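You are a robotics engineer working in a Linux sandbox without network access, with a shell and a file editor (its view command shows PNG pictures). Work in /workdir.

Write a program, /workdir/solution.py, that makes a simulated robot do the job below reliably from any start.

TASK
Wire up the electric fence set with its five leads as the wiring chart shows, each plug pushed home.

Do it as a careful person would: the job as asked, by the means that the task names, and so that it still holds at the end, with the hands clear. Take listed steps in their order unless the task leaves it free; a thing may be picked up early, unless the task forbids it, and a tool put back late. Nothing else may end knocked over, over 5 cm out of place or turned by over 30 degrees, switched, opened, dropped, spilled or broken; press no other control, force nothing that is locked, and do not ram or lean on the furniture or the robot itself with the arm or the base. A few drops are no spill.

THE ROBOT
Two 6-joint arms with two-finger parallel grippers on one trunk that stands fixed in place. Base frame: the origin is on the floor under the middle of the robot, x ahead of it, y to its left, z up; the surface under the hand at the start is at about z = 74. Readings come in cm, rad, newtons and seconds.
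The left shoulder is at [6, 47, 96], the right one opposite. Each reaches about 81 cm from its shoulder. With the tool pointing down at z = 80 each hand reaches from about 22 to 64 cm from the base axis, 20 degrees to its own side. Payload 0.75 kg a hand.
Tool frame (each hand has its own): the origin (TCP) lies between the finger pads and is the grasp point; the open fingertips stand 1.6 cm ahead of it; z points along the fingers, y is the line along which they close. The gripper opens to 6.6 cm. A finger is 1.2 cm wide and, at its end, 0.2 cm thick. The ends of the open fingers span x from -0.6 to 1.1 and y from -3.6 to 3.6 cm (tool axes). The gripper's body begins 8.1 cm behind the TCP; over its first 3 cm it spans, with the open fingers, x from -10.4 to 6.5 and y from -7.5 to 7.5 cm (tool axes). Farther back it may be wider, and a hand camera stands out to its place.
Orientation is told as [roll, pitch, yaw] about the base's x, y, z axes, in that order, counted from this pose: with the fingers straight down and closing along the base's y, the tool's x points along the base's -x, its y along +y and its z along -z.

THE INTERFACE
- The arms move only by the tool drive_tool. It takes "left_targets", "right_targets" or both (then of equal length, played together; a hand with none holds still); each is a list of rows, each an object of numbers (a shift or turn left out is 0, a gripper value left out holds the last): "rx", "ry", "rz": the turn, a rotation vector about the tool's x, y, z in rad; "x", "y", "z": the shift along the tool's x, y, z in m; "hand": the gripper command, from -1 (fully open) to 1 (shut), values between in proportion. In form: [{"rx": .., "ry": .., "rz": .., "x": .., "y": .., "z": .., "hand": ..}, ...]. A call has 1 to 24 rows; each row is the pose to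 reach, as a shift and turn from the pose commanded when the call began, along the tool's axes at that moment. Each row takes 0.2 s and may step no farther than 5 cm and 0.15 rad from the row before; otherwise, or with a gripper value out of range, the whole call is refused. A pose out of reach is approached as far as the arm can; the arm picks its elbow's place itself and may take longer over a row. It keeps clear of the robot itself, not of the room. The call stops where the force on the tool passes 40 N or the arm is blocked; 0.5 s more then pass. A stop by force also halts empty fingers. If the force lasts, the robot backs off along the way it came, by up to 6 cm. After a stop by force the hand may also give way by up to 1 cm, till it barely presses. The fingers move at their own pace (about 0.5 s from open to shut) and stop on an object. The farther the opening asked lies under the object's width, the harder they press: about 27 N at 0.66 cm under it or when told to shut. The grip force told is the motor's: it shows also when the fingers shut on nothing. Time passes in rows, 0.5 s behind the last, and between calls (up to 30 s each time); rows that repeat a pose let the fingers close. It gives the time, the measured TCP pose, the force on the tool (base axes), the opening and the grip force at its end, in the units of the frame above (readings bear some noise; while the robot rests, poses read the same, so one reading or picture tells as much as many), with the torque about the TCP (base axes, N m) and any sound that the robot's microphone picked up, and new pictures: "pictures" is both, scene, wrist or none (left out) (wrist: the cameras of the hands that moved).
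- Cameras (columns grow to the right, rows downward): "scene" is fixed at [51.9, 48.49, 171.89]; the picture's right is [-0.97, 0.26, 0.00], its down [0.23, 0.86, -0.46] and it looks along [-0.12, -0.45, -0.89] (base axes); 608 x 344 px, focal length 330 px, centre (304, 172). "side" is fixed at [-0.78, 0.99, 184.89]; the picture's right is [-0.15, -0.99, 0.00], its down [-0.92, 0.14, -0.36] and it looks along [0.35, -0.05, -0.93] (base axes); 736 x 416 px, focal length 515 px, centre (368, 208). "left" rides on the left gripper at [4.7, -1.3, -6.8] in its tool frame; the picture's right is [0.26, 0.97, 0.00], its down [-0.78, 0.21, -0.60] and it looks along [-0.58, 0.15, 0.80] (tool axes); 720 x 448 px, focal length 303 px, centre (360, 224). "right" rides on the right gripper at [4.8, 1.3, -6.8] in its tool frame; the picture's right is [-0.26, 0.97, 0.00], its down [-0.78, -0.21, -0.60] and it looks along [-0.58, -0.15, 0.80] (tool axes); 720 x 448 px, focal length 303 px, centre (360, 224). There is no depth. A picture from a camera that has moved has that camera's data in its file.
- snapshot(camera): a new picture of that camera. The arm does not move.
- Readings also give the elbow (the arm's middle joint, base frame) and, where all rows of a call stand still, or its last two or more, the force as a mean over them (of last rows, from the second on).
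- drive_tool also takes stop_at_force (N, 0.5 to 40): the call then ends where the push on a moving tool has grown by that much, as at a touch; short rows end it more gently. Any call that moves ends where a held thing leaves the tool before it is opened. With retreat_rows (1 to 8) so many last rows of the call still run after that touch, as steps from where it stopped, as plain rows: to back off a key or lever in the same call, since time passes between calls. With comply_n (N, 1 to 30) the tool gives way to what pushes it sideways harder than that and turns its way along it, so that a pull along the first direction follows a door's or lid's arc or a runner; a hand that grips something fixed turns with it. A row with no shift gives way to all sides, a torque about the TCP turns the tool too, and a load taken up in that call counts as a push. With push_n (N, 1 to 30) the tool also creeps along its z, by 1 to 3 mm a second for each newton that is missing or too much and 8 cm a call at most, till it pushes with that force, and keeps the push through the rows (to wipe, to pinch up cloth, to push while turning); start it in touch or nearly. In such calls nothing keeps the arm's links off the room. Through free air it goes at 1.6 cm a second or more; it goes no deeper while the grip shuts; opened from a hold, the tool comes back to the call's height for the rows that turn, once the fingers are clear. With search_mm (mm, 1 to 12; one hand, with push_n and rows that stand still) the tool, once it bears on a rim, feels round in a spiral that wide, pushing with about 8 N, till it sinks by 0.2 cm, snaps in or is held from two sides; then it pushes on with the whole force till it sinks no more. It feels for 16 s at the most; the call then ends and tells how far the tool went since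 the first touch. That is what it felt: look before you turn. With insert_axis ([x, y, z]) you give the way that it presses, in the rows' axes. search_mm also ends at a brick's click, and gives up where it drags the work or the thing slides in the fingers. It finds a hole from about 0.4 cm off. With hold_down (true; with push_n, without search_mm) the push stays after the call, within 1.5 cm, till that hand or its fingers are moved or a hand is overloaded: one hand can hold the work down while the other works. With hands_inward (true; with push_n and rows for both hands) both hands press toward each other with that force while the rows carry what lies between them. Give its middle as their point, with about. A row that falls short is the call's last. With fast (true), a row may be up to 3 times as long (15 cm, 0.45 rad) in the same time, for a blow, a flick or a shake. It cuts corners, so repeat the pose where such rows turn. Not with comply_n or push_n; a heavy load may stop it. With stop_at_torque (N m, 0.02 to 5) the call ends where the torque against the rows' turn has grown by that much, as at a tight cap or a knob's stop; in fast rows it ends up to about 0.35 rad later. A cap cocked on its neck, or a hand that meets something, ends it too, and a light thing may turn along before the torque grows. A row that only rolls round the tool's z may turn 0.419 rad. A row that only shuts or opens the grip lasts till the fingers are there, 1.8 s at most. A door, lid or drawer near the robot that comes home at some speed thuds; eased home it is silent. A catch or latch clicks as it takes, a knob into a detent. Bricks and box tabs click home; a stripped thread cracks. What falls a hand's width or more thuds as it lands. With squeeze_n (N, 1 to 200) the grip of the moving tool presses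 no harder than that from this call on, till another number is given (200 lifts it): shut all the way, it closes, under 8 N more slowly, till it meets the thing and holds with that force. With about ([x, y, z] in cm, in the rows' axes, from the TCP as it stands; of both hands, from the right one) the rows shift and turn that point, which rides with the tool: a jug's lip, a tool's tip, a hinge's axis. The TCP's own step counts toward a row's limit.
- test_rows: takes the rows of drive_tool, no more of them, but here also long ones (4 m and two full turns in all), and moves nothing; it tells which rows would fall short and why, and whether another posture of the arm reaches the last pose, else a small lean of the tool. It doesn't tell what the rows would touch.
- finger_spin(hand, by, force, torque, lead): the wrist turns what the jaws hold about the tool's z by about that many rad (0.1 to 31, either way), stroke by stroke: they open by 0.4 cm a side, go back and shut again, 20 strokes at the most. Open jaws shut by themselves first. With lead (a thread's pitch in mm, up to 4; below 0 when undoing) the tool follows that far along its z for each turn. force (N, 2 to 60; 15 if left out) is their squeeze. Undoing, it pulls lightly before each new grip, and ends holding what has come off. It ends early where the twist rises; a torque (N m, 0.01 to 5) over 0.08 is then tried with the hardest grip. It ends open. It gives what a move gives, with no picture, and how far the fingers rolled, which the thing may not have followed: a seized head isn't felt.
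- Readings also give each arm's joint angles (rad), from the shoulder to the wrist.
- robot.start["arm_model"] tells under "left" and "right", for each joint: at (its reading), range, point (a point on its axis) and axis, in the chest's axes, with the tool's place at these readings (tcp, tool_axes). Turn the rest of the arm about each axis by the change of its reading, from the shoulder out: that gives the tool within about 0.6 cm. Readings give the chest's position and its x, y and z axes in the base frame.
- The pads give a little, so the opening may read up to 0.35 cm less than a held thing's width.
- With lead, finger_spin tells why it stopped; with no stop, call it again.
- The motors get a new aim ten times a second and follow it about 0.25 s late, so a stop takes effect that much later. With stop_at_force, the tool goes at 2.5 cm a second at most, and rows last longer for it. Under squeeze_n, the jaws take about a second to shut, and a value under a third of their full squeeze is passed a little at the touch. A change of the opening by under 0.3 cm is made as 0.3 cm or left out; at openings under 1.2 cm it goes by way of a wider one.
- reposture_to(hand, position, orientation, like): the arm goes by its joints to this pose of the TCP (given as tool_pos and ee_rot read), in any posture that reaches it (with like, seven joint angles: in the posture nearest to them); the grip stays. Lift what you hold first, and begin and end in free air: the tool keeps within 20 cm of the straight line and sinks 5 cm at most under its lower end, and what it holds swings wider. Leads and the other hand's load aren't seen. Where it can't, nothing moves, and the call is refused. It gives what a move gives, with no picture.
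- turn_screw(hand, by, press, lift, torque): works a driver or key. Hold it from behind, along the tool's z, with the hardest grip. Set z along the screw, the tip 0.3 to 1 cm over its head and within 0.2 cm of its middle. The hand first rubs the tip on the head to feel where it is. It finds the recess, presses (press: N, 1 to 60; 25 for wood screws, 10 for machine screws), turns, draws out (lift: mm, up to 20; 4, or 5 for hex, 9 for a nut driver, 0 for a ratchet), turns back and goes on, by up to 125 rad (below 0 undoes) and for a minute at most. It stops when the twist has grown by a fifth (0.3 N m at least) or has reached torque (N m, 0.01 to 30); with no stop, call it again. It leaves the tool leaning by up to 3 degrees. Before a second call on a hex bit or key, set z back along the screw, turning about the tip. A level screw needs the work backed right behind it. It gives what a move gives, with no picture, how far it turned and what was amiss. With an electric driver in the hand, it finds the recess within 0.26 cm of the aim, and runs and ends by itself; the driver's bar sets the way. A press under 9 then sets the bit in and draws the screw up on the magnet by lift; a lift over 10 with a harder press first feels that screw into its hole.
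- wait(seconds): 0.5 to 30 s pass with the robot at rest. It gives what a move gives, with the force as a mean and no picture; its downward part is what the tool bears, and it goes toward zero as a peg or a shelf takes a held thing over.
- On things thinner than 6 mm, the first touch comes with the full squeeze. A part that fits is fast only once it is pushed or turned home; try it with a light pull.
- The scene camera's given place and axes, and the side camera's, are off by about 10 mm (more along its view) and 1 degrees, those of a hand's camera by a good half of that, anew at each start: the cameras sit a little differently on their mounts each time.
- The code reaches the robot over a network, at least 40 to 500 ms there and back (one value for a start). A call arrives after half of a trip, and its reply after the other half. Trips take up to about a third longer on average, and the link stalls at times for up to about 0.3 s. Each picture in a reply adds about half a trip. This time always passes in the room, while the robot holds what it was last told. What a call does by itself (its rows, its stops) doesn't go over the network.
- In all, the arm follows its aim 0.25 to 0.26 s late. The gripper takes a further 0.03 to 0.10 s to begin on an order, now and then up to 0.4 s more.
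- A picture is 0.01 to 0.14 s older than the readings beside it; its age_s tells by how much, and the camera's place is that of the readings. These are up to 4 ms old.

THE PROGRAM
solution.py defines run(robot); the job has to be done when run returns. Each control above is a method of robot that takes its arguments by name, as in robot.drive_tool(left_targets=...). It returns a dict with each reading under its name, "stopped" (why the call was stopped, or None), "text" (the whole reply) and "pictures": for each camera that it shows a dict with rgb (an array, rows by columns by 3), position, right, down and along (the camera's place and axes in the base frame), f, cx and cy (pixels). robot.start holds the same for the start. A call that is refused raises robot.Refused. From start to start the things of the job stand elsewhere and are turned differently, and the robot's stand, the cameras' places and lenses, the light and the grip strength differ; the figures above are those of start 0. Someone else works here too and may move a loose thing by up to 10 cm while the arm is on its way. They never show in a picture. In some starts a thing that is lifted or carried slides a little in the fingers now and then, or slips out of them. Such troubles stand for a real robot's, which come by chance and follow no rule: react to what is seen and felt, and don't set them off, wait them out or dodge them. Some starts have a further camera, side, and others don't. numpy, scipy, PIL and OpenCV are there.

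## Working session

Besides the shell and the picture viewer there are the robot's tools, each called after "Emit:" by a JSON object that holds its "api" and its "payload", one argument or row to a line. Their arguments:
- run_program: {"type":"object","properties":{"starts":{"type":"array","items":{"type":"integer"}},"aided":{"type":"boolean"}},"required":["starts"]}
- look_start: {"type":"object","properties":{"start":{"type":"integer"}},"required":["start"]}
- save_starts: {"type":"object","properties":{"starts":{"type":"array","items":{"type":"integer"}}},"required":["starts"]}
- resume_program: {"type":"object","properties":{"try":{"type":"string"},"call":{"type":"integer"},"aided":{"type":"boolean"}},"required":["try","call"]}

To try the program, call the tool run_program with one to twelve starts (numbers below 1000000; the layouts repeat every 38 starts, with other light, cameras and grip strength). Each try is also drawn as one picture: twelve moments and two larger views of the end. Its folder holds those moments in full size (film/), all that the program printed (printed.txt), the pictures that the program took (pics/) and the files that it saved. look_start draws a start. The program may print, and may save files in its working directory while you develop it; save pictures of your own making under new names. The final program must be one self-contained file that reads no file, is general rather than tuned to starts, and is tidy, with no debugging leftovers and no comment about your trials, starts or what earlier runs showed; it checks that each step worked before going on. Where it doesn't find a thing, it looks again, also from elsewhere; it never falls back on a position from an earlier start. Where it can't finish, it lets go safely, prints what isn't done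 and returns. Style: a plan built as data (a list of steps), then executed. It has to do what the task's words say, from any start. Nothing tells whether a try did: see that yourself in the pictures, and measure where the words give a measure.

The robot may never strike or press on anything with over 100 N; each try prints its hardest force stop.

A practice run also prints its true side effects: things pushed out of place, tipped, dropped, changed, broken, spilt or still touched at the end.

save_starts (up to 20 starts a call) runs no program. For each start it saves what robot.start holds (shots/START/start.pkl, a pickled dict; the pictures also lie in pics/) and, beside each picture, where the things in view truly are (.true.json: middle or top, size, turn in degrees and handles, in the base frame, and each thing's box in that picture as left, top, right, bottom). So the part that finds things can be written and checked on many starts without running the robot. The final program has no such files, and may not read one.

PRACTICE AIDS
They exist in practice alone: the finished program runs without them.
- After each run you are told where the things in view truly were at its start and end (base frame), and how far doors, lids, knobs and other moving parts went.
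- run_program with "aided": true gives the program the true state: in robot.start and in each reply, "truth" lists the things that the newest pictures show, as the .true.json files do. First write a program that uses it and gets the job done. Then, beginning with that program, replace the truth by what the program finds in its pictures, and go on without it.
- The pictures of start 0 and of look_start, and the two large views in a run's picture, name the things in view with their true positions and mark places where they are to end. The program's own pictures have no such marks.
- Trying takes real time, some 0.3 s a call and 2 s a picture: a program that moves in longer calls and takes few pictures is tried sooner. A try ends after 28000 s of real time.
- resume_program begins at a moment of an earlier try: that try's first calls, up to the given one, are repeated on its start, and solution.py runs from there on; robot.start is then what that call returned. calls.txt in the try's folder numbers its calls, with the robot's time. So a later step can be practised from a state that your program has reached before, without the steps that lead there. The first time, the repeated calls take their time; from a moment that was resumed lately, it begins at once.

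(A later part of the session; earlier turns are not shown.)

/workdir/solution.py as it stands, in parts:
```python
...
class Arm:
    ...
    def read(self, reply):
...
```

```bash
cd /workdir && cat src/p5.py; cat dev/devlog.py dev/build.py dev/dv.py
```

```text
# -------------------------------------------------------------------------------------- the job


@dataclass
class Lead:
    colour: str
    sockets: tuple
    cord: float  # how far the cord reaches between the boots
    sides: tuple


# The wiring chart.
LEADS = [
    Lead("yellow", ("PAINEL SOL", "REGULADOR SOL"), 24.0, ("left",)),
    Lead("blue", ("BATERIA 12 V", "REGULADOR BAT"), 24.0, ("left",)),
    Lead("black", ("REGULADOR CARGA", "ELETRIFICADOR 12 V"), 18.0, ("right", "left")),
    Lead("red", ("ELETRIFICADOR CERCA", "TESTE CERCA"), 24.0, ("right",)),
    Lead("green", ("ELETRIFICADOR TERRA", "TESTE TERRA"), 24.0, ("right",)),
]
OUTWARD = {"left": 1, "right": -1}
CERTAIN = 0.52  # the merit from which a sighting counts as a plug


class Job:
    def __init__(self, robot):
        self.arms = {side: Arm(robot, side) for side in OUTWARD}
        self.room = Room()
        self.loose = {lead.colour: [] for lead in LEADS}
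        self.seated = {}  # socket name -> colour

    def socket(self, name):
        return self.room.sockets[list(SOCKET_NAMES).index(name)]

    def open_sockets(self, lead):
        return [name for name in lead.sockets if name not in self.seated]

    # moving

    @staticmethod
    def check(arm, done):
        if not done:
            raise Trouble(f"the {arm.side} arm stopped: {arm.reply['stopped'] or 'out of reach'}")

    def travel(self, arm, goal, held=None, **options):
        if joint_room(goal) < 0:
            raise Trouble(f"the {arm.side} arm does not reach there")
        pace = 3.5 if held is None else 2.0
        self.check(arm, arm.follow(self.room.way(arm, goal, held), pace, **options))

    def park(self, side):
        arm = self.arms[side]
        goal = arm.posture([34, 50 * OUTWARD[side], 104], FINGERS_DOWN, 1)
        if abs(goal - arm.joints).max() > 0.15:
            self.travel(arm, goal)

    def take_arm(self, side):
        """One arm works at a time, the other waits at its own end of the table."""
        self.park("left" if side == "right" else "right")
        return self.arms[side]

    def look_down(self, arm, x, y, opening=LOOK_OPENING):
        """A view of the strip of table around x, taken from as near above y as the arm gets."""
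        out = OUTWARD[arm.side]
        for back, pitch in itertools.product(range(0, 40, 4), (5, -5)):
            place = [max(x - 4 + 0.5 * (pitch - 5), 24), y + out * back, 105]
            goal = arm.posture(place, facing(-15 * out, pitch + max(0, 28 - x)), 1)
            if joint_room(goal) > 0.1 and goal[2] > 0.5:
                self.travel(arm, goal, opening=opening, settle=1, picture=True)
                return arm.view()
        raise Trouble("no place to look from")

    # finding things

    def calibrate(self, arm, y):
        """Finds where the hand's camera sits on its mount."""
        for x in (30, 34, 27):
            wide = self.look_down(arm, x, y, FULL_OPENING)
            arm.grip(LOOK_OPENING, 4, picture=True)
            shift, support = find_camera_mount([wide, arm.view()])
            log("mount", arm.side, shift, "%.2f" % support)  #D
            if support > 0.45:
                arm.mount = arm.mount + shift
                return
        raise Trouble(f"the {arm.side} camera does not show the fingertips")

    def survey(self):
        """Finds the board, how each camera is turned, and the loose plugs."""
        sightings, replies = [], []
        for side, y in (("right", -30), ("left", 16)):
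            arm = self.take_arm(side) if side == "left" else self.arms[side]
            self.calibrate(arm, y)
            replies.append((side, arm.reply))
            count = 0
            for k, (x, aside) in enumerate(((40, 0), (49, 0), (58, 0), (53, 10), (45, -10), (56, -8))):
                view = self.look_down(arm, x, y + aside)
                seen = identify_sockets(view)
                replies.append((side, arm.reply))
                if len(seen) >= 4:
                    sightings.append((side, view, seen))
                    count += 1
                if count >= 2 and k >= 1:
                    break
            if not count:
                raise Trouble(f"the {side} camera finds no sockets")
        board, twists = fit_board(sightings)
        log("board", board, {h: np.degrees(rotation_vector(t)) for h, t in twists.items()}, [(h[0], list(s)) for h, _, s in sightings])  #D
        self.room = Room(board)
        for side, twist in twists.items():
            self.arms[side].twist = twist
        views = [self.arms[side].view_in(reply) for side, reply in replies]
        for lead in LEADS:
            self.loose[lead.colour] = distinct(
                [plug for view in views for plug in self.plugs_in(view, lead)])[:2]
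            log("loose", lead.colour, [(p.middle, round(p.merit, 2)) for p in self.loose[lead.colour]])  #D

    def plugs_in(self, view, lead):
        x, y = self.room.sockets[:, 0].mean(), self.room.sockets[:, 1]
        plugs = find_plugs(view, lead.colour, (x - 31, y[-1] - 30), (x - 3.5, y[0] + 30))
        return [plug for plug in plugs if plug.merit > CERTAIN]

    def find_loose(self, arm, lead):
        """Looks for the lead's loose plugs: where they should be first, then all around."""
        wanted = len(self.open_sockets(lead))
        x, y, _ = np.mean([self.socket(name) for name in lead.sockets], 0)
        known = [plug.middle[:2] for plug in self.loose[lead.colour]]
        spots = [np.mean(known, 0)] * bool(known) + known * (len(known) > 1)
        spots += [(x - back, y + aside) for aside in (0, 14, -14) for back in (14, 24, 6)]
        found = []
        for spot in spots:
            found = distinct(found + self.plugs_in(self.look_down(arm, *spot), lead))
            if len(found) >= wanted:
                break
        if not found:
            raise Trouble(f"no loose {lead.colour} plug is in sight")
        self.loose[lead.colour] = found[:wanted]
        log("found", lead.colour, [(p.middle, p.axis, round(p.merit, 2)) for p in found], "expected", known); log_truth(arm, lead.colour)  #D
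        return found[:wanted]

    def refind(self, arm, lead, plug, within):
        """The plug as the camera shows it from close by."""
        view = arm.view()
        middle = plug.middle
        plugs = find_plugs(view, lead.colour, middle[:2] - within, middle[:2] + within, middle[2])
        plugs = [seen for seen in plugs if seen.merit > 0.35 and seen.axis @ plug.axis > 0]
        if not plugs:
            raise Trouble(f"the {lead.colour} plug is no longer where it lay")
        seen = fit_plug(view, plugs[0], np.cross(Z_AXIS, plugs[0].axis), (0.4, 0.4, 0.6, 0.1, 0.1), 1)
        log("   refind", seen.middle, seen.axis, "moved", seen.middle - middle, "%.2f" % seen.merit)  #D
        return seen

    # choosing

    def grasp_cost(self, arm, plug, socket, anchor=None):
        """The cost of taking a plug to a socket, with its other end in the socket at anchor."""
        cost = self.room.grasp(arm, plug, socket).cost
        if anchor is not None:
            cost += max(0, 9 - norm((plug.at(-16) - anchor)[:2]))
        return cost

    def choose_first(self, lead, plugs):
        """The arm, plug, socket and way that leave the other plug lying well for its turn."""
        options = []
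        for side, plug, names in itertools.product(lead.sides, plugs, itertools.permutations(lead.sockets)):
            arm, (first, second) = self.arms[side], map(self.socket, names)
            cost = min(self.grasp_cost(arm, plug, first), DETOUR + self.room.grasp(arm, plug).cost
                       + self.room.insertions(arm, Grasp(np.radians(55), 0, 1).held, first)[1].min())
            other = next((one for one in plugs if one is not plug), None)
            if other is None:
                options.append((cost, side, plug, names[0], None, None))
                continue
            if (plug.front[1] - other.front[1]) * (first[1] - second[1]) < 0:
                continue
            self.room.taken.append(first)
            away = np.sign(first[1] - other.front[1])
            for back, beyond in ((6, 0), (12, 0), (12, 4), (18, 2), (18, 6)):
                via = first + [-back, away * beyond, 2.5]
                if self.room.upright(arm, Grasp(np.radians(55), 0, 1).held, via)[1].min() > 10:
                    continue
                after = towed(other, [plug.middle + 5 * Z_AXIS, via + 5 * Z_AXIS, first + 5 * Z_AXIS], lead.cord)
                later = min(DETOUR, self.grasp_cost(self.arms[lead.sides[0]], after, second, first))
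                options.append((cost + later + 0.02 * (back + beyond), side, plug, names[0], via, after))
            self.room.taken.pop()
        if not options or min(option[0] for option in options) >= BLOCKED:
            raise Trouble(f"no arm gets at a {lead.colour} plug")
        log("options", [(round(o[0], 1), o[1][0], round(o[2].middle[1]), o[3], o[4]) for o in sorted(options, key=lambda o: o[0])[:3]])  #D
        return min(options, key=lambda option: option[0])[1:]

    def choose_spot(self, arm, lead, plug, grasp, socket, anchor):
        """A free place on the table from which the plug can be taken to the socket."""
        cords = [np.linspace(plugs[0].front, plugs[-1].front, 12) for colour, plugs in self.loose.items()
                 if plugs and colour != lead.colour]
        others = np.vstack(cords + [np.zeros((1, 3))])
        centre = plug.front if anchor is None else anchor
        now, options = np.arctan2(plug.axis[1], plug.axis[0]), []
        for back, aside, turn in itertools.product(range(10, 25, 3), range(-15, 16, 5), (-110, -90, -70, 70, 90, 110)):
            spot = Plug(np.array([socket[0] - back, centre[1] + aside, TABLE + BODY_RADIUS]),
                        heading(np.radians(turn)))
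            swivel = abs((np.radians(turn) - now + np.pi) % (2 * np.pi) - np.pi)
            if anchor is not None and norm(spot.at(-3.7) - anchor - 4 * Z_AXIS) > lead.cord - 2:
                continue
            crowding = max(0, 4 - norm(others - spot.middle).min())
            options.append((0.08 * norm(spot.front - plug.front) + swivel + crowding, spot))
        best = (BLOCKED, None, None)
        for cost, spot in sorted(options, key=lambda option: option[0])[:60]:
            if cost < best[0]:
                goals = np.array([arm.posture(*Grasp(grasp.angle, 0, bend).hover(spot), bend) for bend in (1, -1)])
                costs = self.room.posture_cost(arm, goals) + np.nan_to_num(0.3 * abs(goals - arm.joints).sum(1))
                cost += costs.min() + self.grasp_cost(arm, spot, socket, anchor)
                best = min(best, (cost, spot, goals[costs.argmin()]), key=lambda option: option[0])
        if best[1] is None:
            raise Trouble(f"no room to lay the {lead.colour} plug down")
        log("spot", best[1].front, best[1].axis, "cost %.1f" % best[0])  #D
        return best[1:]

    # handling a plug

    def pick(self, arm, lead, plug, socket):
        """Takes a lying plug and lifts it a little. Gives the grasp and the plug in the tool's frame."""
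        for _ in range(3):
            grasp = self.room.grasp(arm, plug, socket)
            log("grasp", np.degrees([grasp.angle, grasp.roll]), grasp.bend, "cost %.1f" % grasp.cost)  #D
            if grasp.cost >= BLOCKED:
                raise Trouble(f"the {lead.colour} plug lies out of the gripper's way")
            goal = arm.posture(*grasp.hover(plug), grasp.bend)
            self.travel(arm, goal, opening=PICK_OPENING, settle=1, picture=True)
            before, plug = plug, self.refind(arm, lead, plug, 6)
            if norm(plug.middle - before.middle) < 2.5 and plug.axis @ before.axis > 0.97:
                break
        for _ in range(3):
            place, axes = grasp.pose(plug)
            self.check(arm, arm.move(place + 1.7 * Z_AXIS, axes, pace=1.5, settle=1, picture=True))
            before, plug = plug, self.refind(arm, lead, plug, 2)
            place, axes = grasp.pose(plug)
            if norm((place - arm.place)[:2]) < 0.6 and plug.axis @ before.axis > 0.995:
                break
        self.check(arm, arm.move(place + 1.1 * Z_AXIS, axes, pace=1.0))
        self.check(arm, arm.move(place - 0.1 * Z_AXIS, axes, pace=0.5))
        log("   at grasp, miss", axes.T @ (arm.place - place), "up %.2f" % (arm.place - place)[2])  #D
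        self.check(arm, arm.move(place - 0.25 * Z_AXIS, axes, pace=0.5, free=False))
        arm.grip(0, 4)
        if not 1.1 < arm.opening < 1.5:
            arm.grip(PICK_OPENING)
            raise Trouble(f"the fingers did not close on the {lead.colour} plug alone")
        self.check(arm, arm.move(arm.place + 3.5 * Z_AXIS, pace=1.0, settle=1, picture=True))
        return grasp, self.see_held(arm, grasp.held, (0.3, 0.3, 0.08, 0.15, 0.03))

    @staticmethod
    def see_held(arm, held, spread):
        """The held plug in the tool's frame, as the camera shows it."""
        view, place, axes = arm.view(), arm.place, arm.axes
        guess = Plug(place + axes @ held.front, axes @ held.axis)
        seen = fit_plug(view, guess, np.cross(axes[:, 1], guess.axis), spread, 2)
        held = Plug((seen.front - place) @ axes, seen.axis @ axes, seen.merit)
        log("   held", held.front, "s %.2f angle %.1f skew %.1f" % (held.front @ held.axis, np.degrees(np.arctan2(held.axis[0], held.axis[2])), np.degrees(held.axis[1])), "tip", held.at(PIN_LENGTH), "%.2f" % held.merit)  #D
        return held

    def lay_down(self, arm, held, spot, goal):
        """Carries the held plug to a spot on the table and lets go of it there."""
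        self.travel(arm, goal, held)
        axes = turn_onto(arm.axes @ held.axis, spot.axis) @ arm.axes
        place = spot.front - axes @ held.front
        self.check(arm, arm.move(place + 0.8 * Z_AXIS, axes, pace=1.5))
        self.check(arm, arm.move(place - 0.3 * Z_AXIS, axes, pace=0.5, free=False))
        arm.grip(PICK_OPENING)
        self.check(arm, arm.move(arm.place + 4 * Z_AXIS, pace=1.5))

    def carry(self, arm, held, socket, via):
        """Stands the held plug upright and brings it in front of the socket."""
        goals, costs = self.room.insertions(arm, held, socket)
        costs = costs + 0.25 * np.nan_to_num(abs(goals - arm.joints)[:, 3:].sum(1))
        best = costs.argmin()
        if costs[best] >= BLOCKED:
            raise Trouble("the plug cannot be held upright over its socket")
        if via is not None:
            stops, costs = self.room.upright(arm, held, via)
            costs = costs + np.nan_to_num(abs(stops - goals[best])[:, 3:].sum(1))
            if costs.min() < BLOCKED:
                self.travel(arm, stops[costs.argmin()], held)
        self.travel(arm, goals[best], held)

    def bring_tip(self, arm, held, place, upright=False, **options):
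        axes = turn_onto(arm.axes @ held.axis, -Z_AXIS) @ arm.axes if upright else arm.axes
        self.check(arm, arm.move(place - axes @ held.at(PIN_LENGTH), axes, pace=1.0, **options))

    def see_ring(self, arm, centre, spread):
        """The socket near centre. The arm's twist is set so that the socket's top is level."""
        found, normal, support = find_ring(arm.view(), centre, Z_AXIS, spread)
        log("   ring", found, "moved", found - centre, "tilt", np.degrees(normal[:2]), "%.2f" % support)  #D
        if support < 0.2 or norm(found - centre) > 2.2:
            raise Trouble("the socket does not show")
        level = turn_onto(normal, Z_AXIS)
        arm.twist = level @ arm.twist
        return arm.place + level @ (found - arm.place)

    def enter(self, arm, held, socket):
        """Lines the pin up with the hole and lowers it in. Gives the held plug and the hole."""
        back = unit(arm.axes[:, 2] * [1, 1, 0])
        aside = np.cross(Z_AXIS, back) * -OUTWARD[arm.side]
        self.bring_tip(arm, held, socket - 5 * back + 1.8 * aside + 2 * Z_AXIS, settle=1, picture=True)
        held = self.see_held(arm, held, (0.15, 0.15, 0.05, 0.1, 0.02))
        hole = self.see_ring(arm, socket, (0.7, 0.7, 0.5))
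        for attempt in range(4):
            self.bring_tip(arm, held, hole - 1.6 * back + 1.3 * aside + 0.9 * Z_AXIS, True, settle=1, picture=True)
            held = self.see_held(arm, held, (0.08, 0.08, 0.04, 0.06, 0.02))
            hole = self.see_ring(arm, hole, (0.2, 0.2, 0.2))
            tip = held.at(PIN_LENGTH)
            aim = hole - (0.05, 0.16, -0.06, 0.05)[attempt] * back

            def miss():
                return aim - arm.place - arm.axes @ tip

            self.bring_tip(arm, held, aim + 0.6 * Z_AXIS, True)
            self.check(arm, arm.nudge(tip, miss() + 0.45 * Z_AXIS, settle=1, picture=True))
            self.see_held(arm, held, (0.05, 0.05, 0.03, 0.03, 0.02))  #D
            seen, _, support = find_ring(arm.view(), hole, Z_AXIS, (0.08, 0.08, 0.08))
            log("   last look", seen - hole, "%.2f" % support)  #D
            if support > 0.2:
                aim, hole = aim + seen - hole, seen
            for _ in range(6):
                if norm(miss()[:2]) < 0.05:
                    break
                self.check(arm, arm.nudge(tip, 0.8 * miss() * [1, 1, 0] - 0.03 * Z_AXIS))
                log("   miss", miss() * 10)  #D
            held_back = 0.0
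            while miss()[2] < 0.6 and held_back < 0.45:
                depth = miss()[2]
                self.check(arm, arm.nudge(tip, (0.8 if depth < 0.1 else 0) * miss() * [1, 1, 0] - 0.15 * Z_AXIS))
                held_back = max(0, held_back + 0.12 - (miss()[2] - depth))
                log("   miss", miss() * 10, "held back %.2f" % held_back)  #D
            if miss()[2] > 0.35:
                return held, hole
            arm.view(); log_truth(arm, "")  #D
            self.check(arm, arm.move(arm.place + 1.2 * Z_AXIS, pace=0.6))
        raise Trouble("the pin does not find the hole")

    def press(self, arm, held, hole):
        """Pushes the entered plug down till it snaps home."""
        def push(force, rows):
            arm.send([arm.aim] * rows, push_n=force, comply_n=1, insert_axis=(-Z_AXIS @ arm.axes).tolist())
            arm.aim = arm.joints
            log("   push", force, "front over hole", (arm.place + arm.axes @ held.front - hole) * 10)  #D
            return "snap" in arm.reply["text"]

        home = any(push(force, 15) for force in (16, 22, 28))
        push(1, 8)
        return home

    def release(self, arm):
        arm.grip(2.6)
        self.check(arm, arm.move(arm.place - 2 * arm.axes[:, 2] + 0.6 * Z_AXIS, pace=0.7))
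        self.check(arm, arm.move(arm.place - 5 * arm.axes[:, 2], pace=1.5, picture=True))

    def plug_in(self, lead):
        """One try at getting one more plug of the lead home."""
        names = self.open_sockets(lead)
        arm = self.take_arm(lead.sides[0])
        plugs = self.find_loose(arm, lead)
        anchor = next((self.socket(name) for name in lead.sockets if name in self.seated), None)
        if anchor is None:
            side, plug, name, via, after = self.choose_first(lead, plugs)
        else:
            plug, name, via, after = plugs[0], names[0], None, None
            side = min(lead.sides, key=lambda side: min(
                self.grasp_cost(self.arms[side], plug, self.socket(name), anchor),
                DETOUR + self.room.insertions(self.arms[side], Grasp(np.radians(55), 0, 1).held, self.socket(name))[1].min()))
        arm, socket = self.take_arm(side), self.socket(name)
        log("plug in", lead.colour, name, side, plug.middle, "via", via, "after", after and (after.middle, after.axis), "cost %.1f" % self.grasp_cost(arm, plug, socket, anchor))  #D
        if self.grasp_cost(arm, plug, socket, anchor) > DETOUR:
            grasp, held = self.pick(arm, lead, plug, None)
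            spot, goal = self.choose_spot(arm, lead, plug, grasp, socket, anchor)
            self.lay_down(arm, held, spot, goal)
            plug = spot
        _, held = self.pick(arm, lead, plug, socket)
        self.carry(arm, held, socket, via)
        twist = arm.twist
        try:
            home = self.press(arm, *self.enter(arm, held, socket))
            self.release(arm)
        finally:
            arm.twist = twist
        log_truth(arm, lead.colour)  #D
        self.seated[name] = lead.colour
        self.room.taken.append(socket)
        self.loose[lead.colour] = [after] if after else []
        print(f"{lead.colour} plug in {name}: {'home' if home else 'NOT home'}")


DETOUR = 6.0


def run(robot):
    job = Job(robot)
    job.survey()
    order = sorted(LEADS, key=lambda lead: (lead.colour == "black", -np.mean([p.front[0] for p in job.loose[lead.colour]] or [0])))
    for lead in order:
        for attempt in range(4):
            if job.open_sockets(lead):
                try:
                    job.plug_in(lead)
                except Trouble as trouble:
                    print("TROUBLE", trouble)
                    for arm in job.arms.values():
                        if arm.reply[arm.side + "_finger_force"] > 5 and arm.opening > 1:
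                            return
                        if arm.place[2] < 95:
                            arm.move(arm.place + 4 * Z_AXIS)
    for side in OUTWARD:
        job.park(side)
import pickle, time, os, builtins, numpy as np, cv2
np.set_printoptions(precision=2,suppress=True,linewidth=200)
_F=[]; N=[0]; T0=time.time()
def log(*a):
    if not _F: _F.append(open('log.txt','w'))
    builtins.print(*a,file=_F[0],flush=True)
def log_call(arm,n,options):
    import sys
    r=arm.reply; h=arm.side; N[0]+=1
    fw=sys._getframe(1).f_globals['forward']; p=fw(h,arm.aim)[0]
    extra=[l for l in r['text'].split('\n') if l and not l.startswith(('t:','left_','right_','chest','left joints','right joints','pictures'))]
    log(f"  [{N[0]}] t={r['t']:.0f} {h[0]} n={n} p={arm.place} e={arm.place-p} F={np.round(r[h+'_wrist_force']).astype(int)} w={arm.opening} q={arm.joints}",'PIC' if r.get('pictures') else '',r['stopped'] or '',' | '.join(extra)[:300] if (r['stopped'] or options or 'reach' in r['text'] or 'heard' in r['text']) else '')
    if r.get('pictures'):
        d={k:v for k,v in r.items() if k!='pictures'}; d['pictures']={c:dict(p,rgb=cv2.imencode('.png',p['rgb'])[1]) for c,p in r['pictures'].items()}
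        d.update(side=h,twist=arm.twist,mount=arm.mount,n=N[0]); os.makedirs('d',exist_ok=True); pickle.dump(d,open(f'd/{N[0]:04d}.pkl','wb'))
def load(f):
    d=pickle.load(open(f,'rb'))
    for p in d['pictures'].values():
        if p['rgb'].ndim<3: p['rgb']=cv2.imdecode(p['rgb'],1)
    return d

def log_truth(arm,colour):
    T=[(t['name'][:3],t['centre'],t.get('yaw'),t.get('tilt')) for t in arm.reply.get('truth',[]) if 'plug' in t['name'] and colour in t['name']]
    if T and colour: log('   truth',T)
import sys,re
src=''.join(open(f'/workdir/src/{p}.py').read() for p in sys.argv[2:])
if sys.argv[1]=='final':
    src=''.join(l for l in src.splitlines(True) if not l.rstrip().endswith('#D'))
else:
    src=src.replace('import cv2\n','import cv2\nimport sys; sys.path.insert(0,"/workdir/dev"); from devlog import *; print=log; cv2.setNumThreads(1)\n',1)
    src=src.replace('import itertools\n','import os; os.environ["OPENBLAS_NUM_THREADS"]="1"; import itertools\n',1)
    src+='''
_run=run
def run(robot):
    try: _run(robot)
    except Exception:
        import traceback; log(traceback.format_exc()); builtins.print('CRASH')
'''
open('/workdir/solution.py','w').write(src.rstrip()+'\n')
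import sys; sys.path.insert(0,'/workdir/dev'); sys.path.insert(0,'/workdir')
import numpy as np, cv2, glob, pickle, types, time
from devlog import load; from tile import tile
def module(*parts):
    m=types.ModuleType('S'); sys.modules['S']=m; src=''.join(open(f'/workdir/src/{p}.py').read() for p in parts)
    m.log_call=lambda *a:None; m.log=lambda *a:None; exec(compile(src,'S','exec'),m.__dict__); return m
def getarm(S,d,h=None,twist=None,mount=None):
    if isinstance(d,str): d=load(d)
    h=h or d['side']; a=S.Arm(types.SimpleNamespace(start=d),h)
    a.twist=d.get('twist',np.eye(3)) if twist is None else twist; a.mount=d.get('mount',np.zeros(3)) if mount is None else mount; return a
def getview(S,d,**k): return getarm(S,d,**k).view()
def draw(v,pts,box=None,k=3,pad=20):
    U=np.vstack([v.project(np.reshape(p,(-1,3))) for p in pts])
    if box is None: box=[max(0,int(U[:,0].min())-pad),max(0,int(U[:,1].min())-pad),max(30,int(U[:,0].max())+pad),max(30,int(U[:,1].max())+pad)]
    im=cv2.resize(v.image.astype(np.uint8)[box[1]:box[3],box[0]:box[2]],None,fx=k,fy=k,interpolation=cv2.INTER_CUBIC)
    for u in U: cv2.circle(im,tuple(np.round(((u-box[:2]+0.5)*k-0.5)*4).astype(int).tolist()),5,(255,0,255),-1,cv2.LINE_AA,2)
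    return im
```

```bash
cd /workdir && python dev/build.py dev p1 p2 p3 p4 p5 && python -c "import ast;ast.parse(open('solution.py').read())" && cat dev/tile.py dev/truth.py dev/plan_test.py
```

```text
import sys,cv2,numpy as np
def tile(ims,cols=2,out='/workdir/dev/t.png',scale=1.0,labels=None):
    ims=[cv2.imread(i) if isinstance(i,str) else i[...,::-1].copy() for i in ims]
    H=max(i.shape[0] for i in ims);W=max(i.shape[1] for i in ims)
    ims=[cv2.copyMakeBorder(i,0,H-i.shape[0],0,W-i.shape[1],0) for i in ims]
    if scale!=1: ims=[cv2.resize(i,None,fx=scale,fy=scale,interpolation=cv2.INTER_AREA if scale<1 else cv2.INTER_CUBIC) for i in ims]
    if labels:
        for i,l in zip(ims,labels): cv2.putText(i,str(l),(3,14),0,0.5,(0,255,255),1)
    while len(ims)%cols: ims.append(np.zeros_like(ims[0]))
    cv2.imwrite(out,np.vstack([np.hstack(ims[k:k+cols]) for k in range(0,len(ims),cols)]))
if __name__=='__main__':
    fs=sys.argv[3:]
    tile(fs,int(sys.argv[1]),scale=float(sys.argv[2]),labels=[f.split('/')[-1][:-4] for f in fs])
import json,glob,numpy as np
def truth(i):
    T={}
    for f in glob.glob(f'/workdir/shots/{i}/pics/*.true.json'):
        for t in json.load(open(f))['things']:
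            T[(t['name'],tuple(t['centre']))]=t
    return list(T.values())
if __name__=='__main__':
    names=set()
    for i in range(38):
        T=truth(i)
        names|={t['name'] for t in T}
        s=f'{i:2d} '
        for c in ['yellow','blue','black','red','green']:
            P=sorted([t for t in T if t['name']==c+' jack plug'],key=lambda t:-t['centre'][1])
            s+=c[0:3]+' '+' '.join('(%4.0f,%4.0f)'%(t['centre'][0],t['centre'][1]) for t in P)+' %4.0f '%((P[0]['yaw'])%360-180)
        ch=([t for t in T if t['name']=='wiring chart']+[{'centre':0,'yaw':0}])[0]
        print(s,ch['centre'],ch['yaw'],P[0]['centre'][2])
    print(names)
from dv import *
import truth, json
S=module('p1','p2','p3','p4','p5'); S.log_truth=lambda *a:None
def true_plugs(s):
    out={}
    for c in('yellow','blue','black','red','green'):
        P=sorted([t for t in truth.truth(s) if t['name']==c+' jack plug'],key=lambda t:-t['centre'][1]); out[c]=[]
        for t,base in zip(P,(90,-90)):
            a=S.heading(np.radians(base+t['yaw']-180)); out[c].append(S.Plug(np.array(t['centre'])+0.33*a,a))
    return out
def board_of(s):
    P=true_plugs(s); x=max(p.front[0] for c in('yellow','green') for p in P[c]); y=np.mean([p.front[1] for c in P for p in P[c]])
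    known={0:(50,27.5),1:(50,32.5),2:(50,27.5),7:(60,22.5),8:(55,32.5),11:(60,22.5),13:(55,22.5),22:(50,27.5),26:(55,27.5),35:(50,37.5),6:(50,17.5),31:(55,32.5),19:(55,22.5)}
    return known.get(s,(max(50,5*round((x+7.5)/5)),5*round((y+36-2.5)/5)+2.5))
if __name__=='__main__':
  for s in map(int,sys.argv[1:]):
    d=pickle.load(open(f'/workdir/shots/{s}/start.pkl','rb')); job=S.Job(types.SimpleNamespace(start=d)); job.room=S.Room((*board_of(s),0)); job.loose=true_plugs(s); out=f'{s} {board_of(s)}'; t0=time.time()
    for lead in sorted(S.LEADS,key=lambda l:(l.colour=='black',-np.mean([p.front[0] for p in job.loose[l.colour]]))):
        try:
            side,plug,name,via,after=job.choose_first(lead,job.loose[lead.colour]); arm=job.arms[side]; so=job.socket(name); other=job.socket([n for n in lead.sockets if n!=name][0])
            c1=job.grasp_cost(arm,plug,so); job.room.taken.append(so); c2=job.grasp_cost(job.arms[lead.sides[0]],after,other,so); c3=job.room.grasp(job.arms[lead.sides[0]],after).cost
            out+=f' | {lead.colour[:3]} {side[0]}{list(S.SOCKET_NAMES).index(name)} v{so[0]-via[0]:.0f} {min(c1,99):.1f} {min(c2,99):.1f}'+(f'({min(c3,99):.1f})' if c2>6 else ''); job.room.taken.append(other)
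        except S.Trouble as e: out+=f' | {lead.colour} {e}'
    print(out,'%.1fs'%(time.time()-t0))
```

View /workdir/start0/pics/000_scene.png

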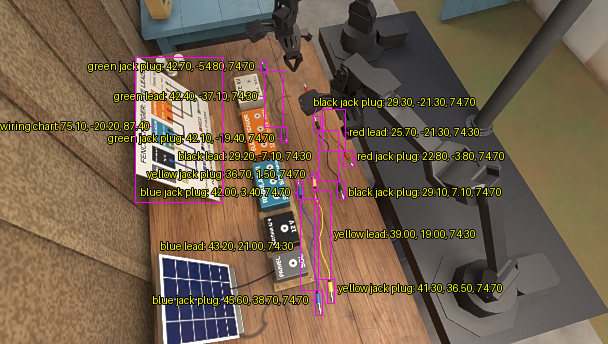

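Emit:
{"api": "run_program", "payload": {
  "starts": [0,2],
  "aided": true
}}

```text
start 0: the program ran to its end; ended at 347 s after 173 calls; force stops 11, the hardest at 52 N; side effects: none; picture: runs/021_start0/film.png
truly, at the start (base frame, cm): yellow lead middle [39.0, 19.0, 74.3]; yellow jack plug middle [41.3, 36.5, 74.7], turned 172.0 degrees; yellow jack plug middle [36.7, 1.5, 74.7], turned 172.0 degrees; blue lead middle [43.2, 21.0, 74.3]; blue jack plug middle [45.6, 38.7, 74.7], turned 174.0 degrees; blue jack plug middle [42.0, 3.4, 74.7], turned 174.0 degrees; black lead middle [29.2, -7.1, 74.3]; black jack plug middle [29.1, 7.1, 74.7], turned -180.0 degrees; black jack plug middle [29.3, -21.3, 74.7], turned -180.0 degrees; red lead middle [25.7, -21.3, 74.3]; red jack plug middle [22.8, -3.8, 74.7], turned -171.0 degrees; red jack plug middle [28.6, -38.7, 74.7], turned -171.0 degrees; green lead middle [42.4, -37.1, 74.3]; green jack plug middle [42.1, -19.4, 74.7], turned -179.0 degrees; green jack plug middle [42.7, -54.8, 74.7], turned -179.0 degrees; wiring chart middle [75.1, -20.2, 87.4], turned -91.0 degrees
truly, at the end (base frame, cm): yellow lead middle [39.0, 18.9, 74.3]; yellow jack plug middle [41.0, 36.6, 74.7], turned 172.0 degrees; yellow jack plug middle [36.8, 1.3, 74.7], turned 172.0 degrees; blue lead middle [43.2, 21.1, 74.3]; blue jack plug middle [45.8, 38.7, 74.7], turned 171.0 degrees; blue jack plug middle [42.9, 3.6, 74.7], turned 179.0 degrees; black lead middle [48.7, -11.0, 83.6]; black jack plug middle [50.0, -4.2, 80.5], turned -73.0 degrees; black jack plug middle [40.6, -17.8, 76.0], turned 91.0 degrees; red lead middle [25.5, -21.3, 74.3]; red jack plug middle [22.8, -3.8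, 74.7], turned -171.0 degrees; red jack plug middle [27.6, -38.9, 74.7], turned -173.0 degrees; green lead middle [42.4, -37.1, 74.3]; green jack plug middle [42.1, -19.4, 74.7], turned -179.0 degrees; green jack plug middle [42.7, -54.8, 74.7], turned -179.0 degrees

start 2: the program ran to its end; ended at 306 s after 165 calls; force stops 19, the hardest at 59 N; side effects: none; picture: runs/021_start2/film.png
truly, at the start (base frame, cm): yellow lead middle [39.6, 14.6, 74.3]; yellow jack plug middle [41.6, 32.2, 74.7], turned 174.0 degrees; yellow jack plug middle [37.7, -3.0, 74.7], turned 174.0 degrees; blue lead middle [32.7, 16.7, 74.3]; blue jack plug middle [31.5, 34.3, 74.7], turned -176.0 degrees; blue jack plug middle [33.9, -1.0, 74.7], turned -176.0 degrees; black lead middle [25.4, -16.5, 74.3]; black jack plug middle [22.8, -2.6, 74.7], turned -169.0 degrees; black jack plug middle [28.1, -30.5, 74.7], turned -169.0 degrees; red lead middle [29.0, -31.9, 74.3]; red jack plug middle [30.9, -14.3, 74.7], turned 174.0 degrees; red jack plug middle [27.1, -49.5, 74.7], turned 174.0 degrees; green lead middle [42.4, -23.1, 74.3]; green jack plug middle [42.4, -5.5, 74.7], turned -180.0 degrees; green jack plug middle [42.4, -40.8, 74.7], turned -180.0 degrees
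truly, at the end (base frame, cm): yellow lead middle [39.6, 14.6, 74.3]; yellow jack plug middle [41.4, 32.2, 74.7], turned 173.0 degrees; yellow jack plug middle [37.7, -3.0, 74.7], turned 174.0 degrees; blue lead middle [31.8, 16.9, 74.3]; blue jack plug middle [28.1, 34.1, 74.7], turned -170.0 degrees; blue jack plug middle [33.9, -0.8, 74.7], turned -178.0 degrees; black lead middle [25.4, -16.5, 74.3]; black jack plug middle [22.8, -2.6, 74.7], turned -169.0 degrees; black jack plug middle [28.1, -30.5, 74.7], turned -169.0 degrees; red lead middle [29.0, -31.9, 74.3]; red jack plug middle [30.9, -14.3, 74.7], turned 174.0 degrees; red jack plug middle [27.1, -49.5, 74.7], turned 174.0 degrees; green lead middle [42.4, -23.1, 74.3]; green jack plug middle [42.4, -5.4, 74.7], turned -180.0 degrees; green jack plug middle [42.8, -40.8, 74.7], turned -179.0 degrees
```

```bash
cd /workdir && head -c 14000 runs/021_start0/log.txt | cut -c1-260
```

```text
  [1] t=2 r n=5 p=[ 25.99 -29.98 104.92] e=[ 0.33  0.13 -0.27] F=[5 3 1] w=6.59 q=[ 0.68 -0.27  1.89  0.04  1.59  0.42] PIC  
  [2] t=4 r n=4 p=[ 25.87 -29.99 104.93] e=[ 0.12  0.1  -0.25] F=[5 3 1] w=1.32 q=[ 0.68 -0.27  1.9   0.03  1.59  0.42] PIC  
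mount right [-0.42  0.29  0.62] 0.74
  [3] t=5 r n=4 p=[ 35.84 -29.96 104.84] e=[-0.4   0.08  0.14] F=[-5 -2 -3] w=1.32 q=[0.51 0.01 1.61 0.02 1.62 0.25] PIC  
  [4] t=7 r n=4 p=[ 45.04 -30.   104.94] e=[-0.18  0.09  0.35] F=[-7 -3 -4] w=1.32 q=[0.4  0.29 1.22 0.02 1.72 0.14] PIC  
  [5] t=9 r n=7 p=[ 34.31 -50.01 103.97] e=[ 0.51  0.1  -0.23] F=[ 6 -1  2] w=1.32 q=[-0.11 -0.24  1.9   0.01  1.49 -0.12]   
  [6] t=11 l n=6 p=[ 26.    15.98 104.9 ] e=[ 0.08 -0.19 -0.43] F=[ 5 -7  3] w=6.59 q=[0.97 0.07 1.52 0.06 1.61 0.71] PIC  
  [7] t=13 l n=4 p=[ 26.02  16.03 104.9 ] e=[ 0.1  -0.14 -0.42] F=[ 3 -6  2] w=1.34 q=[0.96 0.07 1.52 0.06 1.61 0.7 ] PIC  
mount left [-0.1  -0.1   0.11] 0.78
  [8] t=14 l n=4 p=[ 35.93  16.19 105.01] e=[-0.31  0.19  0.43] F=[-3  3 -2] w=1.34 q=[0.78 0.3  1.2  0.05 1.72 0.52] PIC  
  [9] t=16 l n=5 p=[ 45.25  16.16 104.97] e=[0.04 0.1  0.49] F=[-11   8  -5] w=1.34 q=[0.65 0.64 0.65 0.04 1.94 0.41] PIC  
  [10] t=17 l n=3 p=[ 49.23  16.08 104.83] e=[ 0.23 -0.16 -0.72] F=[ 9 -7  5] w=1.34 q=[ 0.63  0.64  0.65 -0.03  1.77  0.37] PIC  
board [50.96 27.24 -0.  ] {'left': array([ 0.4 , -0.78, -1.85]), 'right': array([ 0.25, -1.23, -3.08])} [('r', [2, 3, 4, 5]), ('r', [3, 4, 5, 6, 7, 8, 9]), ('l', [0, 1, 2, 3, 4, 5, 6]), ('l', [0, 1, 2, 3, 4, 5])]
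     candidate yellow [38.04  2.61 74.4 ] fill 0.98 ends 1.00 support 0.49
     candidate yellow [37.78  2.55 74.3 ] fill 0.99 ends 1.00 support 0.49
     candidate yellow [ 43.69 -52.39  74.8 ] fill 0.46 ends 0.25 support 0.29
     candidate yellow [37.8   1.67 74.37] fill 1.00 ends 0.81 support 0.49
     candidate yellow [42.18 35.18 74.55] fill 1.00 ends 0.85 support 0.48
     candidate yellow [42.2  35.11 74.63] fill 1.00 ends 0.99 support 0.51
     candidate yellow [37.72  2.05 74.59] fill 0.97 ends 0.94 support 0.52
     candidate yellow [42.22 35.17 74.62] fill 1.00 ends 0.98 support 0.44
loose yellow [(array([42.2 , 35.11, 74.63]), np.float64(0.87)), (array([37.72,  2.05, 74.59]), np.float64(0.86))]
     candidate blue [43.49  4.74 74.37] fill 0.98 ends 0.98 support 0.57
     candidate blue [43.13  4.87 74.6 ] fill 0.99 ends 0.95 support 0.46
     candidate blue [43.07  4.36 74.45] fill 1.00 ends 1.00 support 0.56
     candidate blue [46.43 37.29 74.71] fill 0.99 ends 0.97 support 0.56
     candidate blue [43.18  3.9  74.62] fill 1.00 ends 0.97 support 0.51
     candidate blue [46.55 37.32 74.57] fill 1.00 ends 1.00 support 0.59
     candidate blue [43.2   4.23 74.62] fill 1.00 ends 0.87 support 0.56
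     candidate blue [46.59 37.34 74.49] fill 1.00 ends 0.99 support 0.57
loose blue [(array([46.55, 37.32, 74.57]), np.float64(1.0)), (array([43.49,  4.74, 74.37]), np.float64(0.95))]
     candidate black [ 30.3  -20.4   74.46] fill 1.00 ends 1.00 support 0.55
     candidate black [30.08  5.96 74.55] fill 1.00 ends 0.75 support 0.54
     candidate black [ 43.81 -52.83  74.91] fill 0.57 ends 0.30 support 0.32
     candidate black [ 42.8  -22.55  74.71] fill 0.66 ends 0.32 support 0.22
     candidate black [ 43.6  -52.05  74.67] fill 0.66 ends 0.12 support 0.31
     candidate black [43.41  2.63 74.78] fill 0.66 ends 0.47 support 0.22
     candidate black [ 42.71 -22.35  74.73] fill 0.51 ends 0.21 support 0.22
     candidate black [ 30.04 -20.91  74.62] fill 1.00 ends 1.00 support 0.61
     candidate black [29.98  5.41 74.02] fill 0.97 ends 0.80 support 0.53
     candidate black [30.05  5.64 74.05] fill 1.00 ends 1.00 support 0.55
     candidate black [43.52  5.57 74.8 ] fill 0.53 ends 0.69 support 0.23
     candidate black [ 43.27 -19.17  74.87] fill 0.47 ends 0.49 support 0.33
loose black [(array([ 30.04, -20.91,  74.62]), np.float64(1.04)), (array([30.05,  5.64, 74.05]), np.float64(0.93))]
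     candidate red [ 29.48 -38.    74.51] fill 1.00 ends 0.91 support 0.47
     candidate red [23.93 -5.   74.55] fill 1.00 ends 0.85 support 0.56
     candidate red [23.73 -5.35 74.31] fill 0.98 ends 0.93 support 0.55
loose red [(array([23.93, -5.  , 74.55]), np.float64(0.9)), (array([ 29.48, -38.  ,  74.51]), np.float64(0.77))]
     candidate green [ 43.87 -54.45  74.64] fill 1.00 ends 1.00 support 0.45
     candidate green [ 42.92 -20.57  74.72] fill 1.00 ends 1.00 support 0.45
     candidate green [ 43.59 -54.3   74.56] fill 1.00 ends 1.00 support 0.52
     candidate green [ 42.91 -20.58  74.63] fill 1.00 ends 1.00 support 0.47
     candidate green [ 43.43 -54.12  74.61] fill 1.00 ends 1.00 support 0.50
     candidate green [ 43.   -21.33  74.72] fill 0.97 ends 1.00 support 0.40
loose green [(array([ 43.59, -54.3 ,  74.56]), np.float64(0.88)), (array([ 42.91, -20.58,  74.63]), np.float64(0.8))]
  [11] t=22 l n=5 p=[ 41.13  21.09 104.77] e=[ 0.22 -0.08 -0.65] F=[ 9 -6  3] w=1.34 q=[0.61 0.34 1.16 0.05 1.74 0.39] PIC  
     candidate blue [46.62 37.47 74.46] fill 1.00 ends 1.00 support 0.60
     candidate blue [43.18  4.15 74.51] fill 1.00 ends 0.97 support 0.54
found blue [(array([46.62, 37.47, 74.46]), array([0.11, 0.99, 0.  ]), np.float64(1.03)), (array([43.18,  4.15, 74.51]), array([-0.08, -0.99, -0.13]), np.float64(0.91))] expected [array([46.55, 37.32]), array([43.49,  4.74])]
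   truth [('blu', [45.6, 38.7, 74.7], 174.0, 90), ('blu', [42.0, 3.4, 74.7], 174.0, 90)]
options [(np.float64(7.8), 'l', 4, 'REGULADOR BAT', array([32.86, -1.26, 82.8 ])), (np.float64(8.1), 'l', 4, 'REGULADOR BAT', array([32.86, -5.26, 82.8 ])), (np.float64(11.4), 'l', 37, 'BATERIA 12 V', array([44.92, 16.74, 82.8 ]))]
plug in blue REGULADOR BAT left [43.18  4.15 74.51] via [32.86 -1.26 82.8 ] after (array([42.2 , 16.89, 74.7 ]), array([0.39, 0.92, 0.  ])) cost 5.9
grasp [61. 17.] 1 cost 5.9
  [12] t=26 l n=17 p=[42.58  6.12 80.44] e=[ 0.77 -0.12  1.41] F=[ 0 -2  2] w=2.83 q=[0.8  0.62 1.62 0.24 0.45 2.04] PIC  
     candidate blue [42.23  4.19 74.6 ] fill 1.00 ends 1.00 support 0.54
   refind [42.24  4.17 74.53] [-0.1  -0.99 -0.05] moved [-0.94  0.02  0.02] 0.58
  [13] t=28 l n=4 p=[42.01  4.73 76.91] e=[0.01 0.09 0.41] F=[-3  4  3] w=2.83 q=[0.8  0.71 1.62 0.53 0.34 1.76] PIC  
     candidate blue [42.24  4.36 74.43] fill 1.00 ends 0.99 support 0.54
   refind [42.24  4.36 74.43] [-0.1  -0.99  0.02] moved [ 0.    0.19 -0.1 ] 0.54
  [14] t=29 l n=2 p=[42.11  4.86 76.35] e=[ 0.23 -0.59  1.  ] F=[ 2 -1  2] w=2.83 q=[0.78 0.72 1.66 0.86 0.3  1.44]   
  [15] t=30 l n=3 p=[42.17  4.91 75.87] e=[ 0.33 -0.54  1.72] F=[-7 10 16] w=2.94 q=[0.78 0.73 1.66 0.93 0.3  1.38]   
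   at grasp, miss [ 0.37 -0.3  -0.5 ] up 0.68
  [16] t=31 l n=2 p=[42.26  4.82 75.88] e=[ 0.26 -0.1   1.49] F=[-14  20  26] w=2.96 q=[0.78 0.73 1.66 0.96 0.29 1.33]   
  [17] t=32 l n=4 p=[42.36  4.72 75.85] e=[ 0.36 -0.2   1.46] F=[ 2 -2 -1] w=2.1 q=[0.78 0.74 1.66 0.98 0.29 1.32]  stopped in row 1 (left hand): the force on the tool passed its limit at 40 N (the readings are from after the stop); the commanded pose is now t
  [18] t=33 l n=3 p=[42.51  4.82 75.89] e=[0.15 0.1  0.04] F=[2 0 1] w=2.75 q=[0.78 0.74 1.66 0.96 0.28 1.34]   
TROUBLE the fingers did not close on the blue plug alone
  [19] t=34 l n=2 p=[42.19  5.01 78.98] e=[-0.2   0.2  -1.44] F=[ 4 -5 -3] w=2.79 q=[0.78 0.66 1.67 0.75 0.34 1.56]   
  [20] t=38 l n=17 p=[ 40.76  20.93 105.01] e=[-0.24  0.26  0.44] F=[-4  4 -4] w=1.28 q=[0.62 0.33 1.16 0.05 1.74 0.4 ] PIC  
     candidate blue [46.64 37.39 74.54] fill 0.99 ends 0.99 support 0.58
     candidate blue [43.38  4.14 74.64] fill 1.00 ends 0.95 support 0.51
found blue [(array([46.64, 37.39, 74.54]), array([ 0.12,  0.99, -0.04]), np.float64(0.98)), (array([43.38,  4.14, 74.64]), array([-0.04, -0.99, -0.11]), np.float64(0.85))] expected [array([46.62, 37.47]), array([43.18,  4.15])]
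   truth [('blu', [45.6, 38.6, 74.7], 174.0, 90), ('blu', [42.3, 3.4, 74.7], 176.0, 90)]
options [(np.float64(8.9), 'l', 4, 'REGULADOR BAT', array([32.86, -1.26, 82.8 ])), (np.float64(9.3), 'l', 4, 'REGULADOR BAT', array([32.86, -5.26, 82.8 ])), (np.float64(11.0), 'l', 37, 'BATERIA 12 V', array([44.92, 16.74, 82.8 ]))]
plug in blue REGULADOR BAT left [43.38  4.14 74.64] via [32.86 -1.26 82.8 ] after (array([42.26, 16.86, 74.7 ]), array([0.39, 0.92, 0.  ])) cost 7.0
grasp [90. 22.] 1 cost 4.7
  [21] t=43 l n=19 p=[41.81  3.55 80.8 ] e=[0.15 0.01 1.19] F=[-5  8  2] w=2.79 q=[ 1.01  0.83  1.18 -0.44  1.05  2.75] PIC  
     candidate blue [42.25  3.95 74.23] fill 1.00 ends 0.93 support 0.59
   refind [42.25  3.95 74.22] [-0.09 -0.99  0.1 ] moved [-1.13 -0.19 -0.42] 0.59
  [22] t=45 l n=4 p=[41.81  3.99 76.1 ] e=[-0.22  0.03 -1.25] F=[ 6 -9 -2] w=2.79 q=[ 0.96  0.8   1.4  -0.37  0.67  2.75] PIC  
     candidate blue [42.38  4.53 73.64] fill 1.00 ends 0.96 support 0.52
   refind [42.16  4.07 74.38] [-0.09 -0.99  0.06] moved [-0.09  0.11  0.17] 0.66
  [23] t=46 l n=1 p=[41.81  4.19 76.48] e=[0.1  0.11 0.74] F=[-3  6  0] w=2.79 q=[ 0.96  0.8   1.39 -0.39  0.71  2.76]   
  [24] t=47 l n=3 p=[42.02  3.8  76.06] e=[ 0.28 -0.16  1.5 ] F=[-7 10  6] w=2.81 q=[ 0.97  0.82  1.37 -0.41  0.7   2.78]   
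   at grasp, miss [ 0.28 -0.51 -0.68] up 0.84
  [25] t=48 l n=3 p=[42.07  3.76 76.04] e=[ 0.59 -0.64  2.03] F=[-8 12 20] w=2.83 q=[ 0.97  0.82  1.37 -0.41  0.69  2.78]   
  [26] t=49 l n=4 p=[41.94  3.66 75.83] e=[ 0.46 -0.74  1.82] F=[-1  3  9] w=1.41 q=[ 0.97  0.83  1.37 -0.41  0.69  2.78]  stopped in row 1 (left hand): the force on the tool passed its limit at 40 N (the readings are from after the stop); the commanded pose i
  [27] t=51 l n=5 p=[41.79  4.08 78.4 ] e=[-0.34  0.74 -1.89] F=[-1  2 -5] w=1.36 q=[ 0.97  0.77  1.37 -0.38  0.76  2.75] PIC  
   held [ 1.32 -0.01  1.83] s 1.28 angle 91.1 skew -3.6 tip [ 4.34 -0.2   1.77] 0.33
spot [34.86  7.83 74.7 ] [ 0. -1.  0.] cost 2.2
  [28] t=53 l n=5 p=[34.94  8.92 80.84] e=[ 0.09 -0.25 -0.26] F=[ 4 -6 -4] w=1.36 q=[0.92 0.62 1.52 0.01 1.   2.51]   
  [29] t=54 l n=3 p=[35.01  9.12 78.32] e=[0.12 0.1  1.48] F=[-4  6  2] w=1.36 q=[0.92 0.67 1.52 0.   0.96 2.46]   
  [30] t=56 l n=5 p=[35.04  8.88 76.36] e=[ 0.16 -0.15  0.62] F=[-1  2  2] w=1.36 q=[ 0.92  0.72  1.51 -0.    0.91  2.46]   
  [31] t=58 l n=3 p=[35.04  8.81 76.23] e=[ 0.16 -0.22  0.49] F=[-1  1  3] w=2.77 q=[ 0.92  0.72  1.51 -0.01  0.91  2.46]   
  [32] t=59 l n=3 p=[34.92  8.96 79.33] e=[-0.35  0.44 -1.74] F=[ 0  1 -4] w=2.77 q=[ 0.92  0.66  1.51 -0.01  0.99  2.46]   
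grasp [55.  0.] 1 cost 1.0
  [33] t=61 l n=9 p=[34.84 11.62 80.21] e=[-0.15 -0.32 -0.06] F=[ 4 -5 -4] w=2.77 q=[0.69 0.46 2.02 1.17 0.51 1.29] PIC  
TROUBLE the blue plug is no longer where it lay
  [34] t=62 l n=2 p=[34.78 11.61 84.47] e=[-0.39  0.15 -0.54] F=[-2  0 -4] w=2.77 q=[0.69 0.36 2.01 1.   0.56 1.49]   
  [35] t=67 l n=19 p=[ 40.74  20.94 105.75] e=[-0.38  0.31  1.18] F=[-7  7 -4] w=1.26 q=[0.62 0.32 1.15 0.05 1.74 0.4 ] PIC  
     candidate blue [46.67 37.41 74.49] fill 0.99 ends 1.00 support 0.59
     candidate blue [44.05  4.26 74.52] fill 1.00 ends 1.00 support 0.59
found blue [(array([46.67, 37.41, 74.49]), array([ 0.12,  0.99, -0.04]), np.float64(1.0)), (array([44.05,  4.26, 74.52]), array([ 0.01, -1.  , -0.01]), np.float64(1.0))] expected [array([46.64, 37.39]), array([43.38,  4.14])]
   truth [('blu', [45.6, 38.6, 74.7], 174.0, 90), ('blu', [42.9, 3.6, 74.7], 179.0, 90)]
options [(np.float64(11.1), 'l', 37, 'BATERIA 12 V', array([44.92, 16.74, 82.8 ])), (np.float64(11.2), 'l', 37, 'BATERIA 12 V', array([38.92, 16.74, 82.8 ])), (np.float64(11.3), 'l', 37, 'BATERIA 12 V', array([38.92, 20.74, 82.8 ]))]
plug in blue BATERIA 12 V left [46.67 37.41 74.49] via [44.92 16.74 82.8 ] after (array([44.59, 12.33, 74.7 ]), array([-0.06, -1.  ,  0.  ])) cost 4.9
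grasp [ 61. -17.] 1 cost 4.9
  [36] t=71 l n=15 p=[45.52 35.13 79.84] e=[ 0.56 -0.6   0.74] F=[ 2 -2  3] w=2.77 q=[ 0.54  0.49  1.93 -0.74  0.83 -0.51] PIC  
     candidate blue [45.68 37.12 74.19] fill 0.79 ends 1.00 support 0.57
   refind [45.69 37.12 74.18] [ 0.12  0.99 -0.02] moved [-0.98 -0.28 -0.31] 0.57
  [37] t=72 l n=4 p=[45.51 36.4  76.56] e=[ 0.51 -0.5   0.56] F=[ 1 -1  2] w=2.77 q=[ 0.52  0.57  1.95 -0.84  0.77 -0.41] PIC  
     candidate blue [45.67 37.2  74.18] fill 1.00 ends 1.00 support 0.62
   refind [45.67 37.2  74.18] [0.14 0.99 0.01] moved [-0.02  0.08 -0.  ] 0.62
  [38] t=74 l n=1 p=[45.42 36.67 75.87] e=[ 0.56 -0.22  0.44] F=[1 0 1] w=2.77 q=[ 0.53  0.6   1.95 -0.88  0.78 -0.38]   
  [39] t=75 l n=3 p=[45.41 36.73 75.67] e=[0.05 0.23 1.27] F=[-15   5  24] w=2.88 q=[ 0.53  0.61  1.95 -0.9   0.79 -0.37]   
   at grasp, miss [ 0.42  0.25 -0.54] up 0.72
  [40] t=76 l n=2 p=[45.36 36.72 75.7 ] e=[-0.05  0.02  1.45] F=[-5 -1  6] w=2.83 q=[ 0.53  0.61  1.94 -0.9   0.8  -0.37]  stopped in row 2 (left hand): the force on the tool passed its limit at 40 N (the readings are from after the stop); the commanded pose i
TROUBLE the left arm stopped: stopped in row 2 (left hand): the force on the tool passed its limit at 40 N (the readings are from after the stop); the commanded pose is now the measured one
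  [41] t=77 l n=2 p=[45.3  36.67 79.14] e=[ 0.04 -0.11 -0.98] F=[ 5 -2 -5] w=2.77 q=[ 0.53  0.51  1.95 -0.83  0.85 -0.46]   
  [42] t=81 l n=15 p=[ 41.24  20.95 105.25] e=[-0.28  0.17  0.68] F=[-8  5 -4] w=1.26 q=[0.62 0.34 1.1
```

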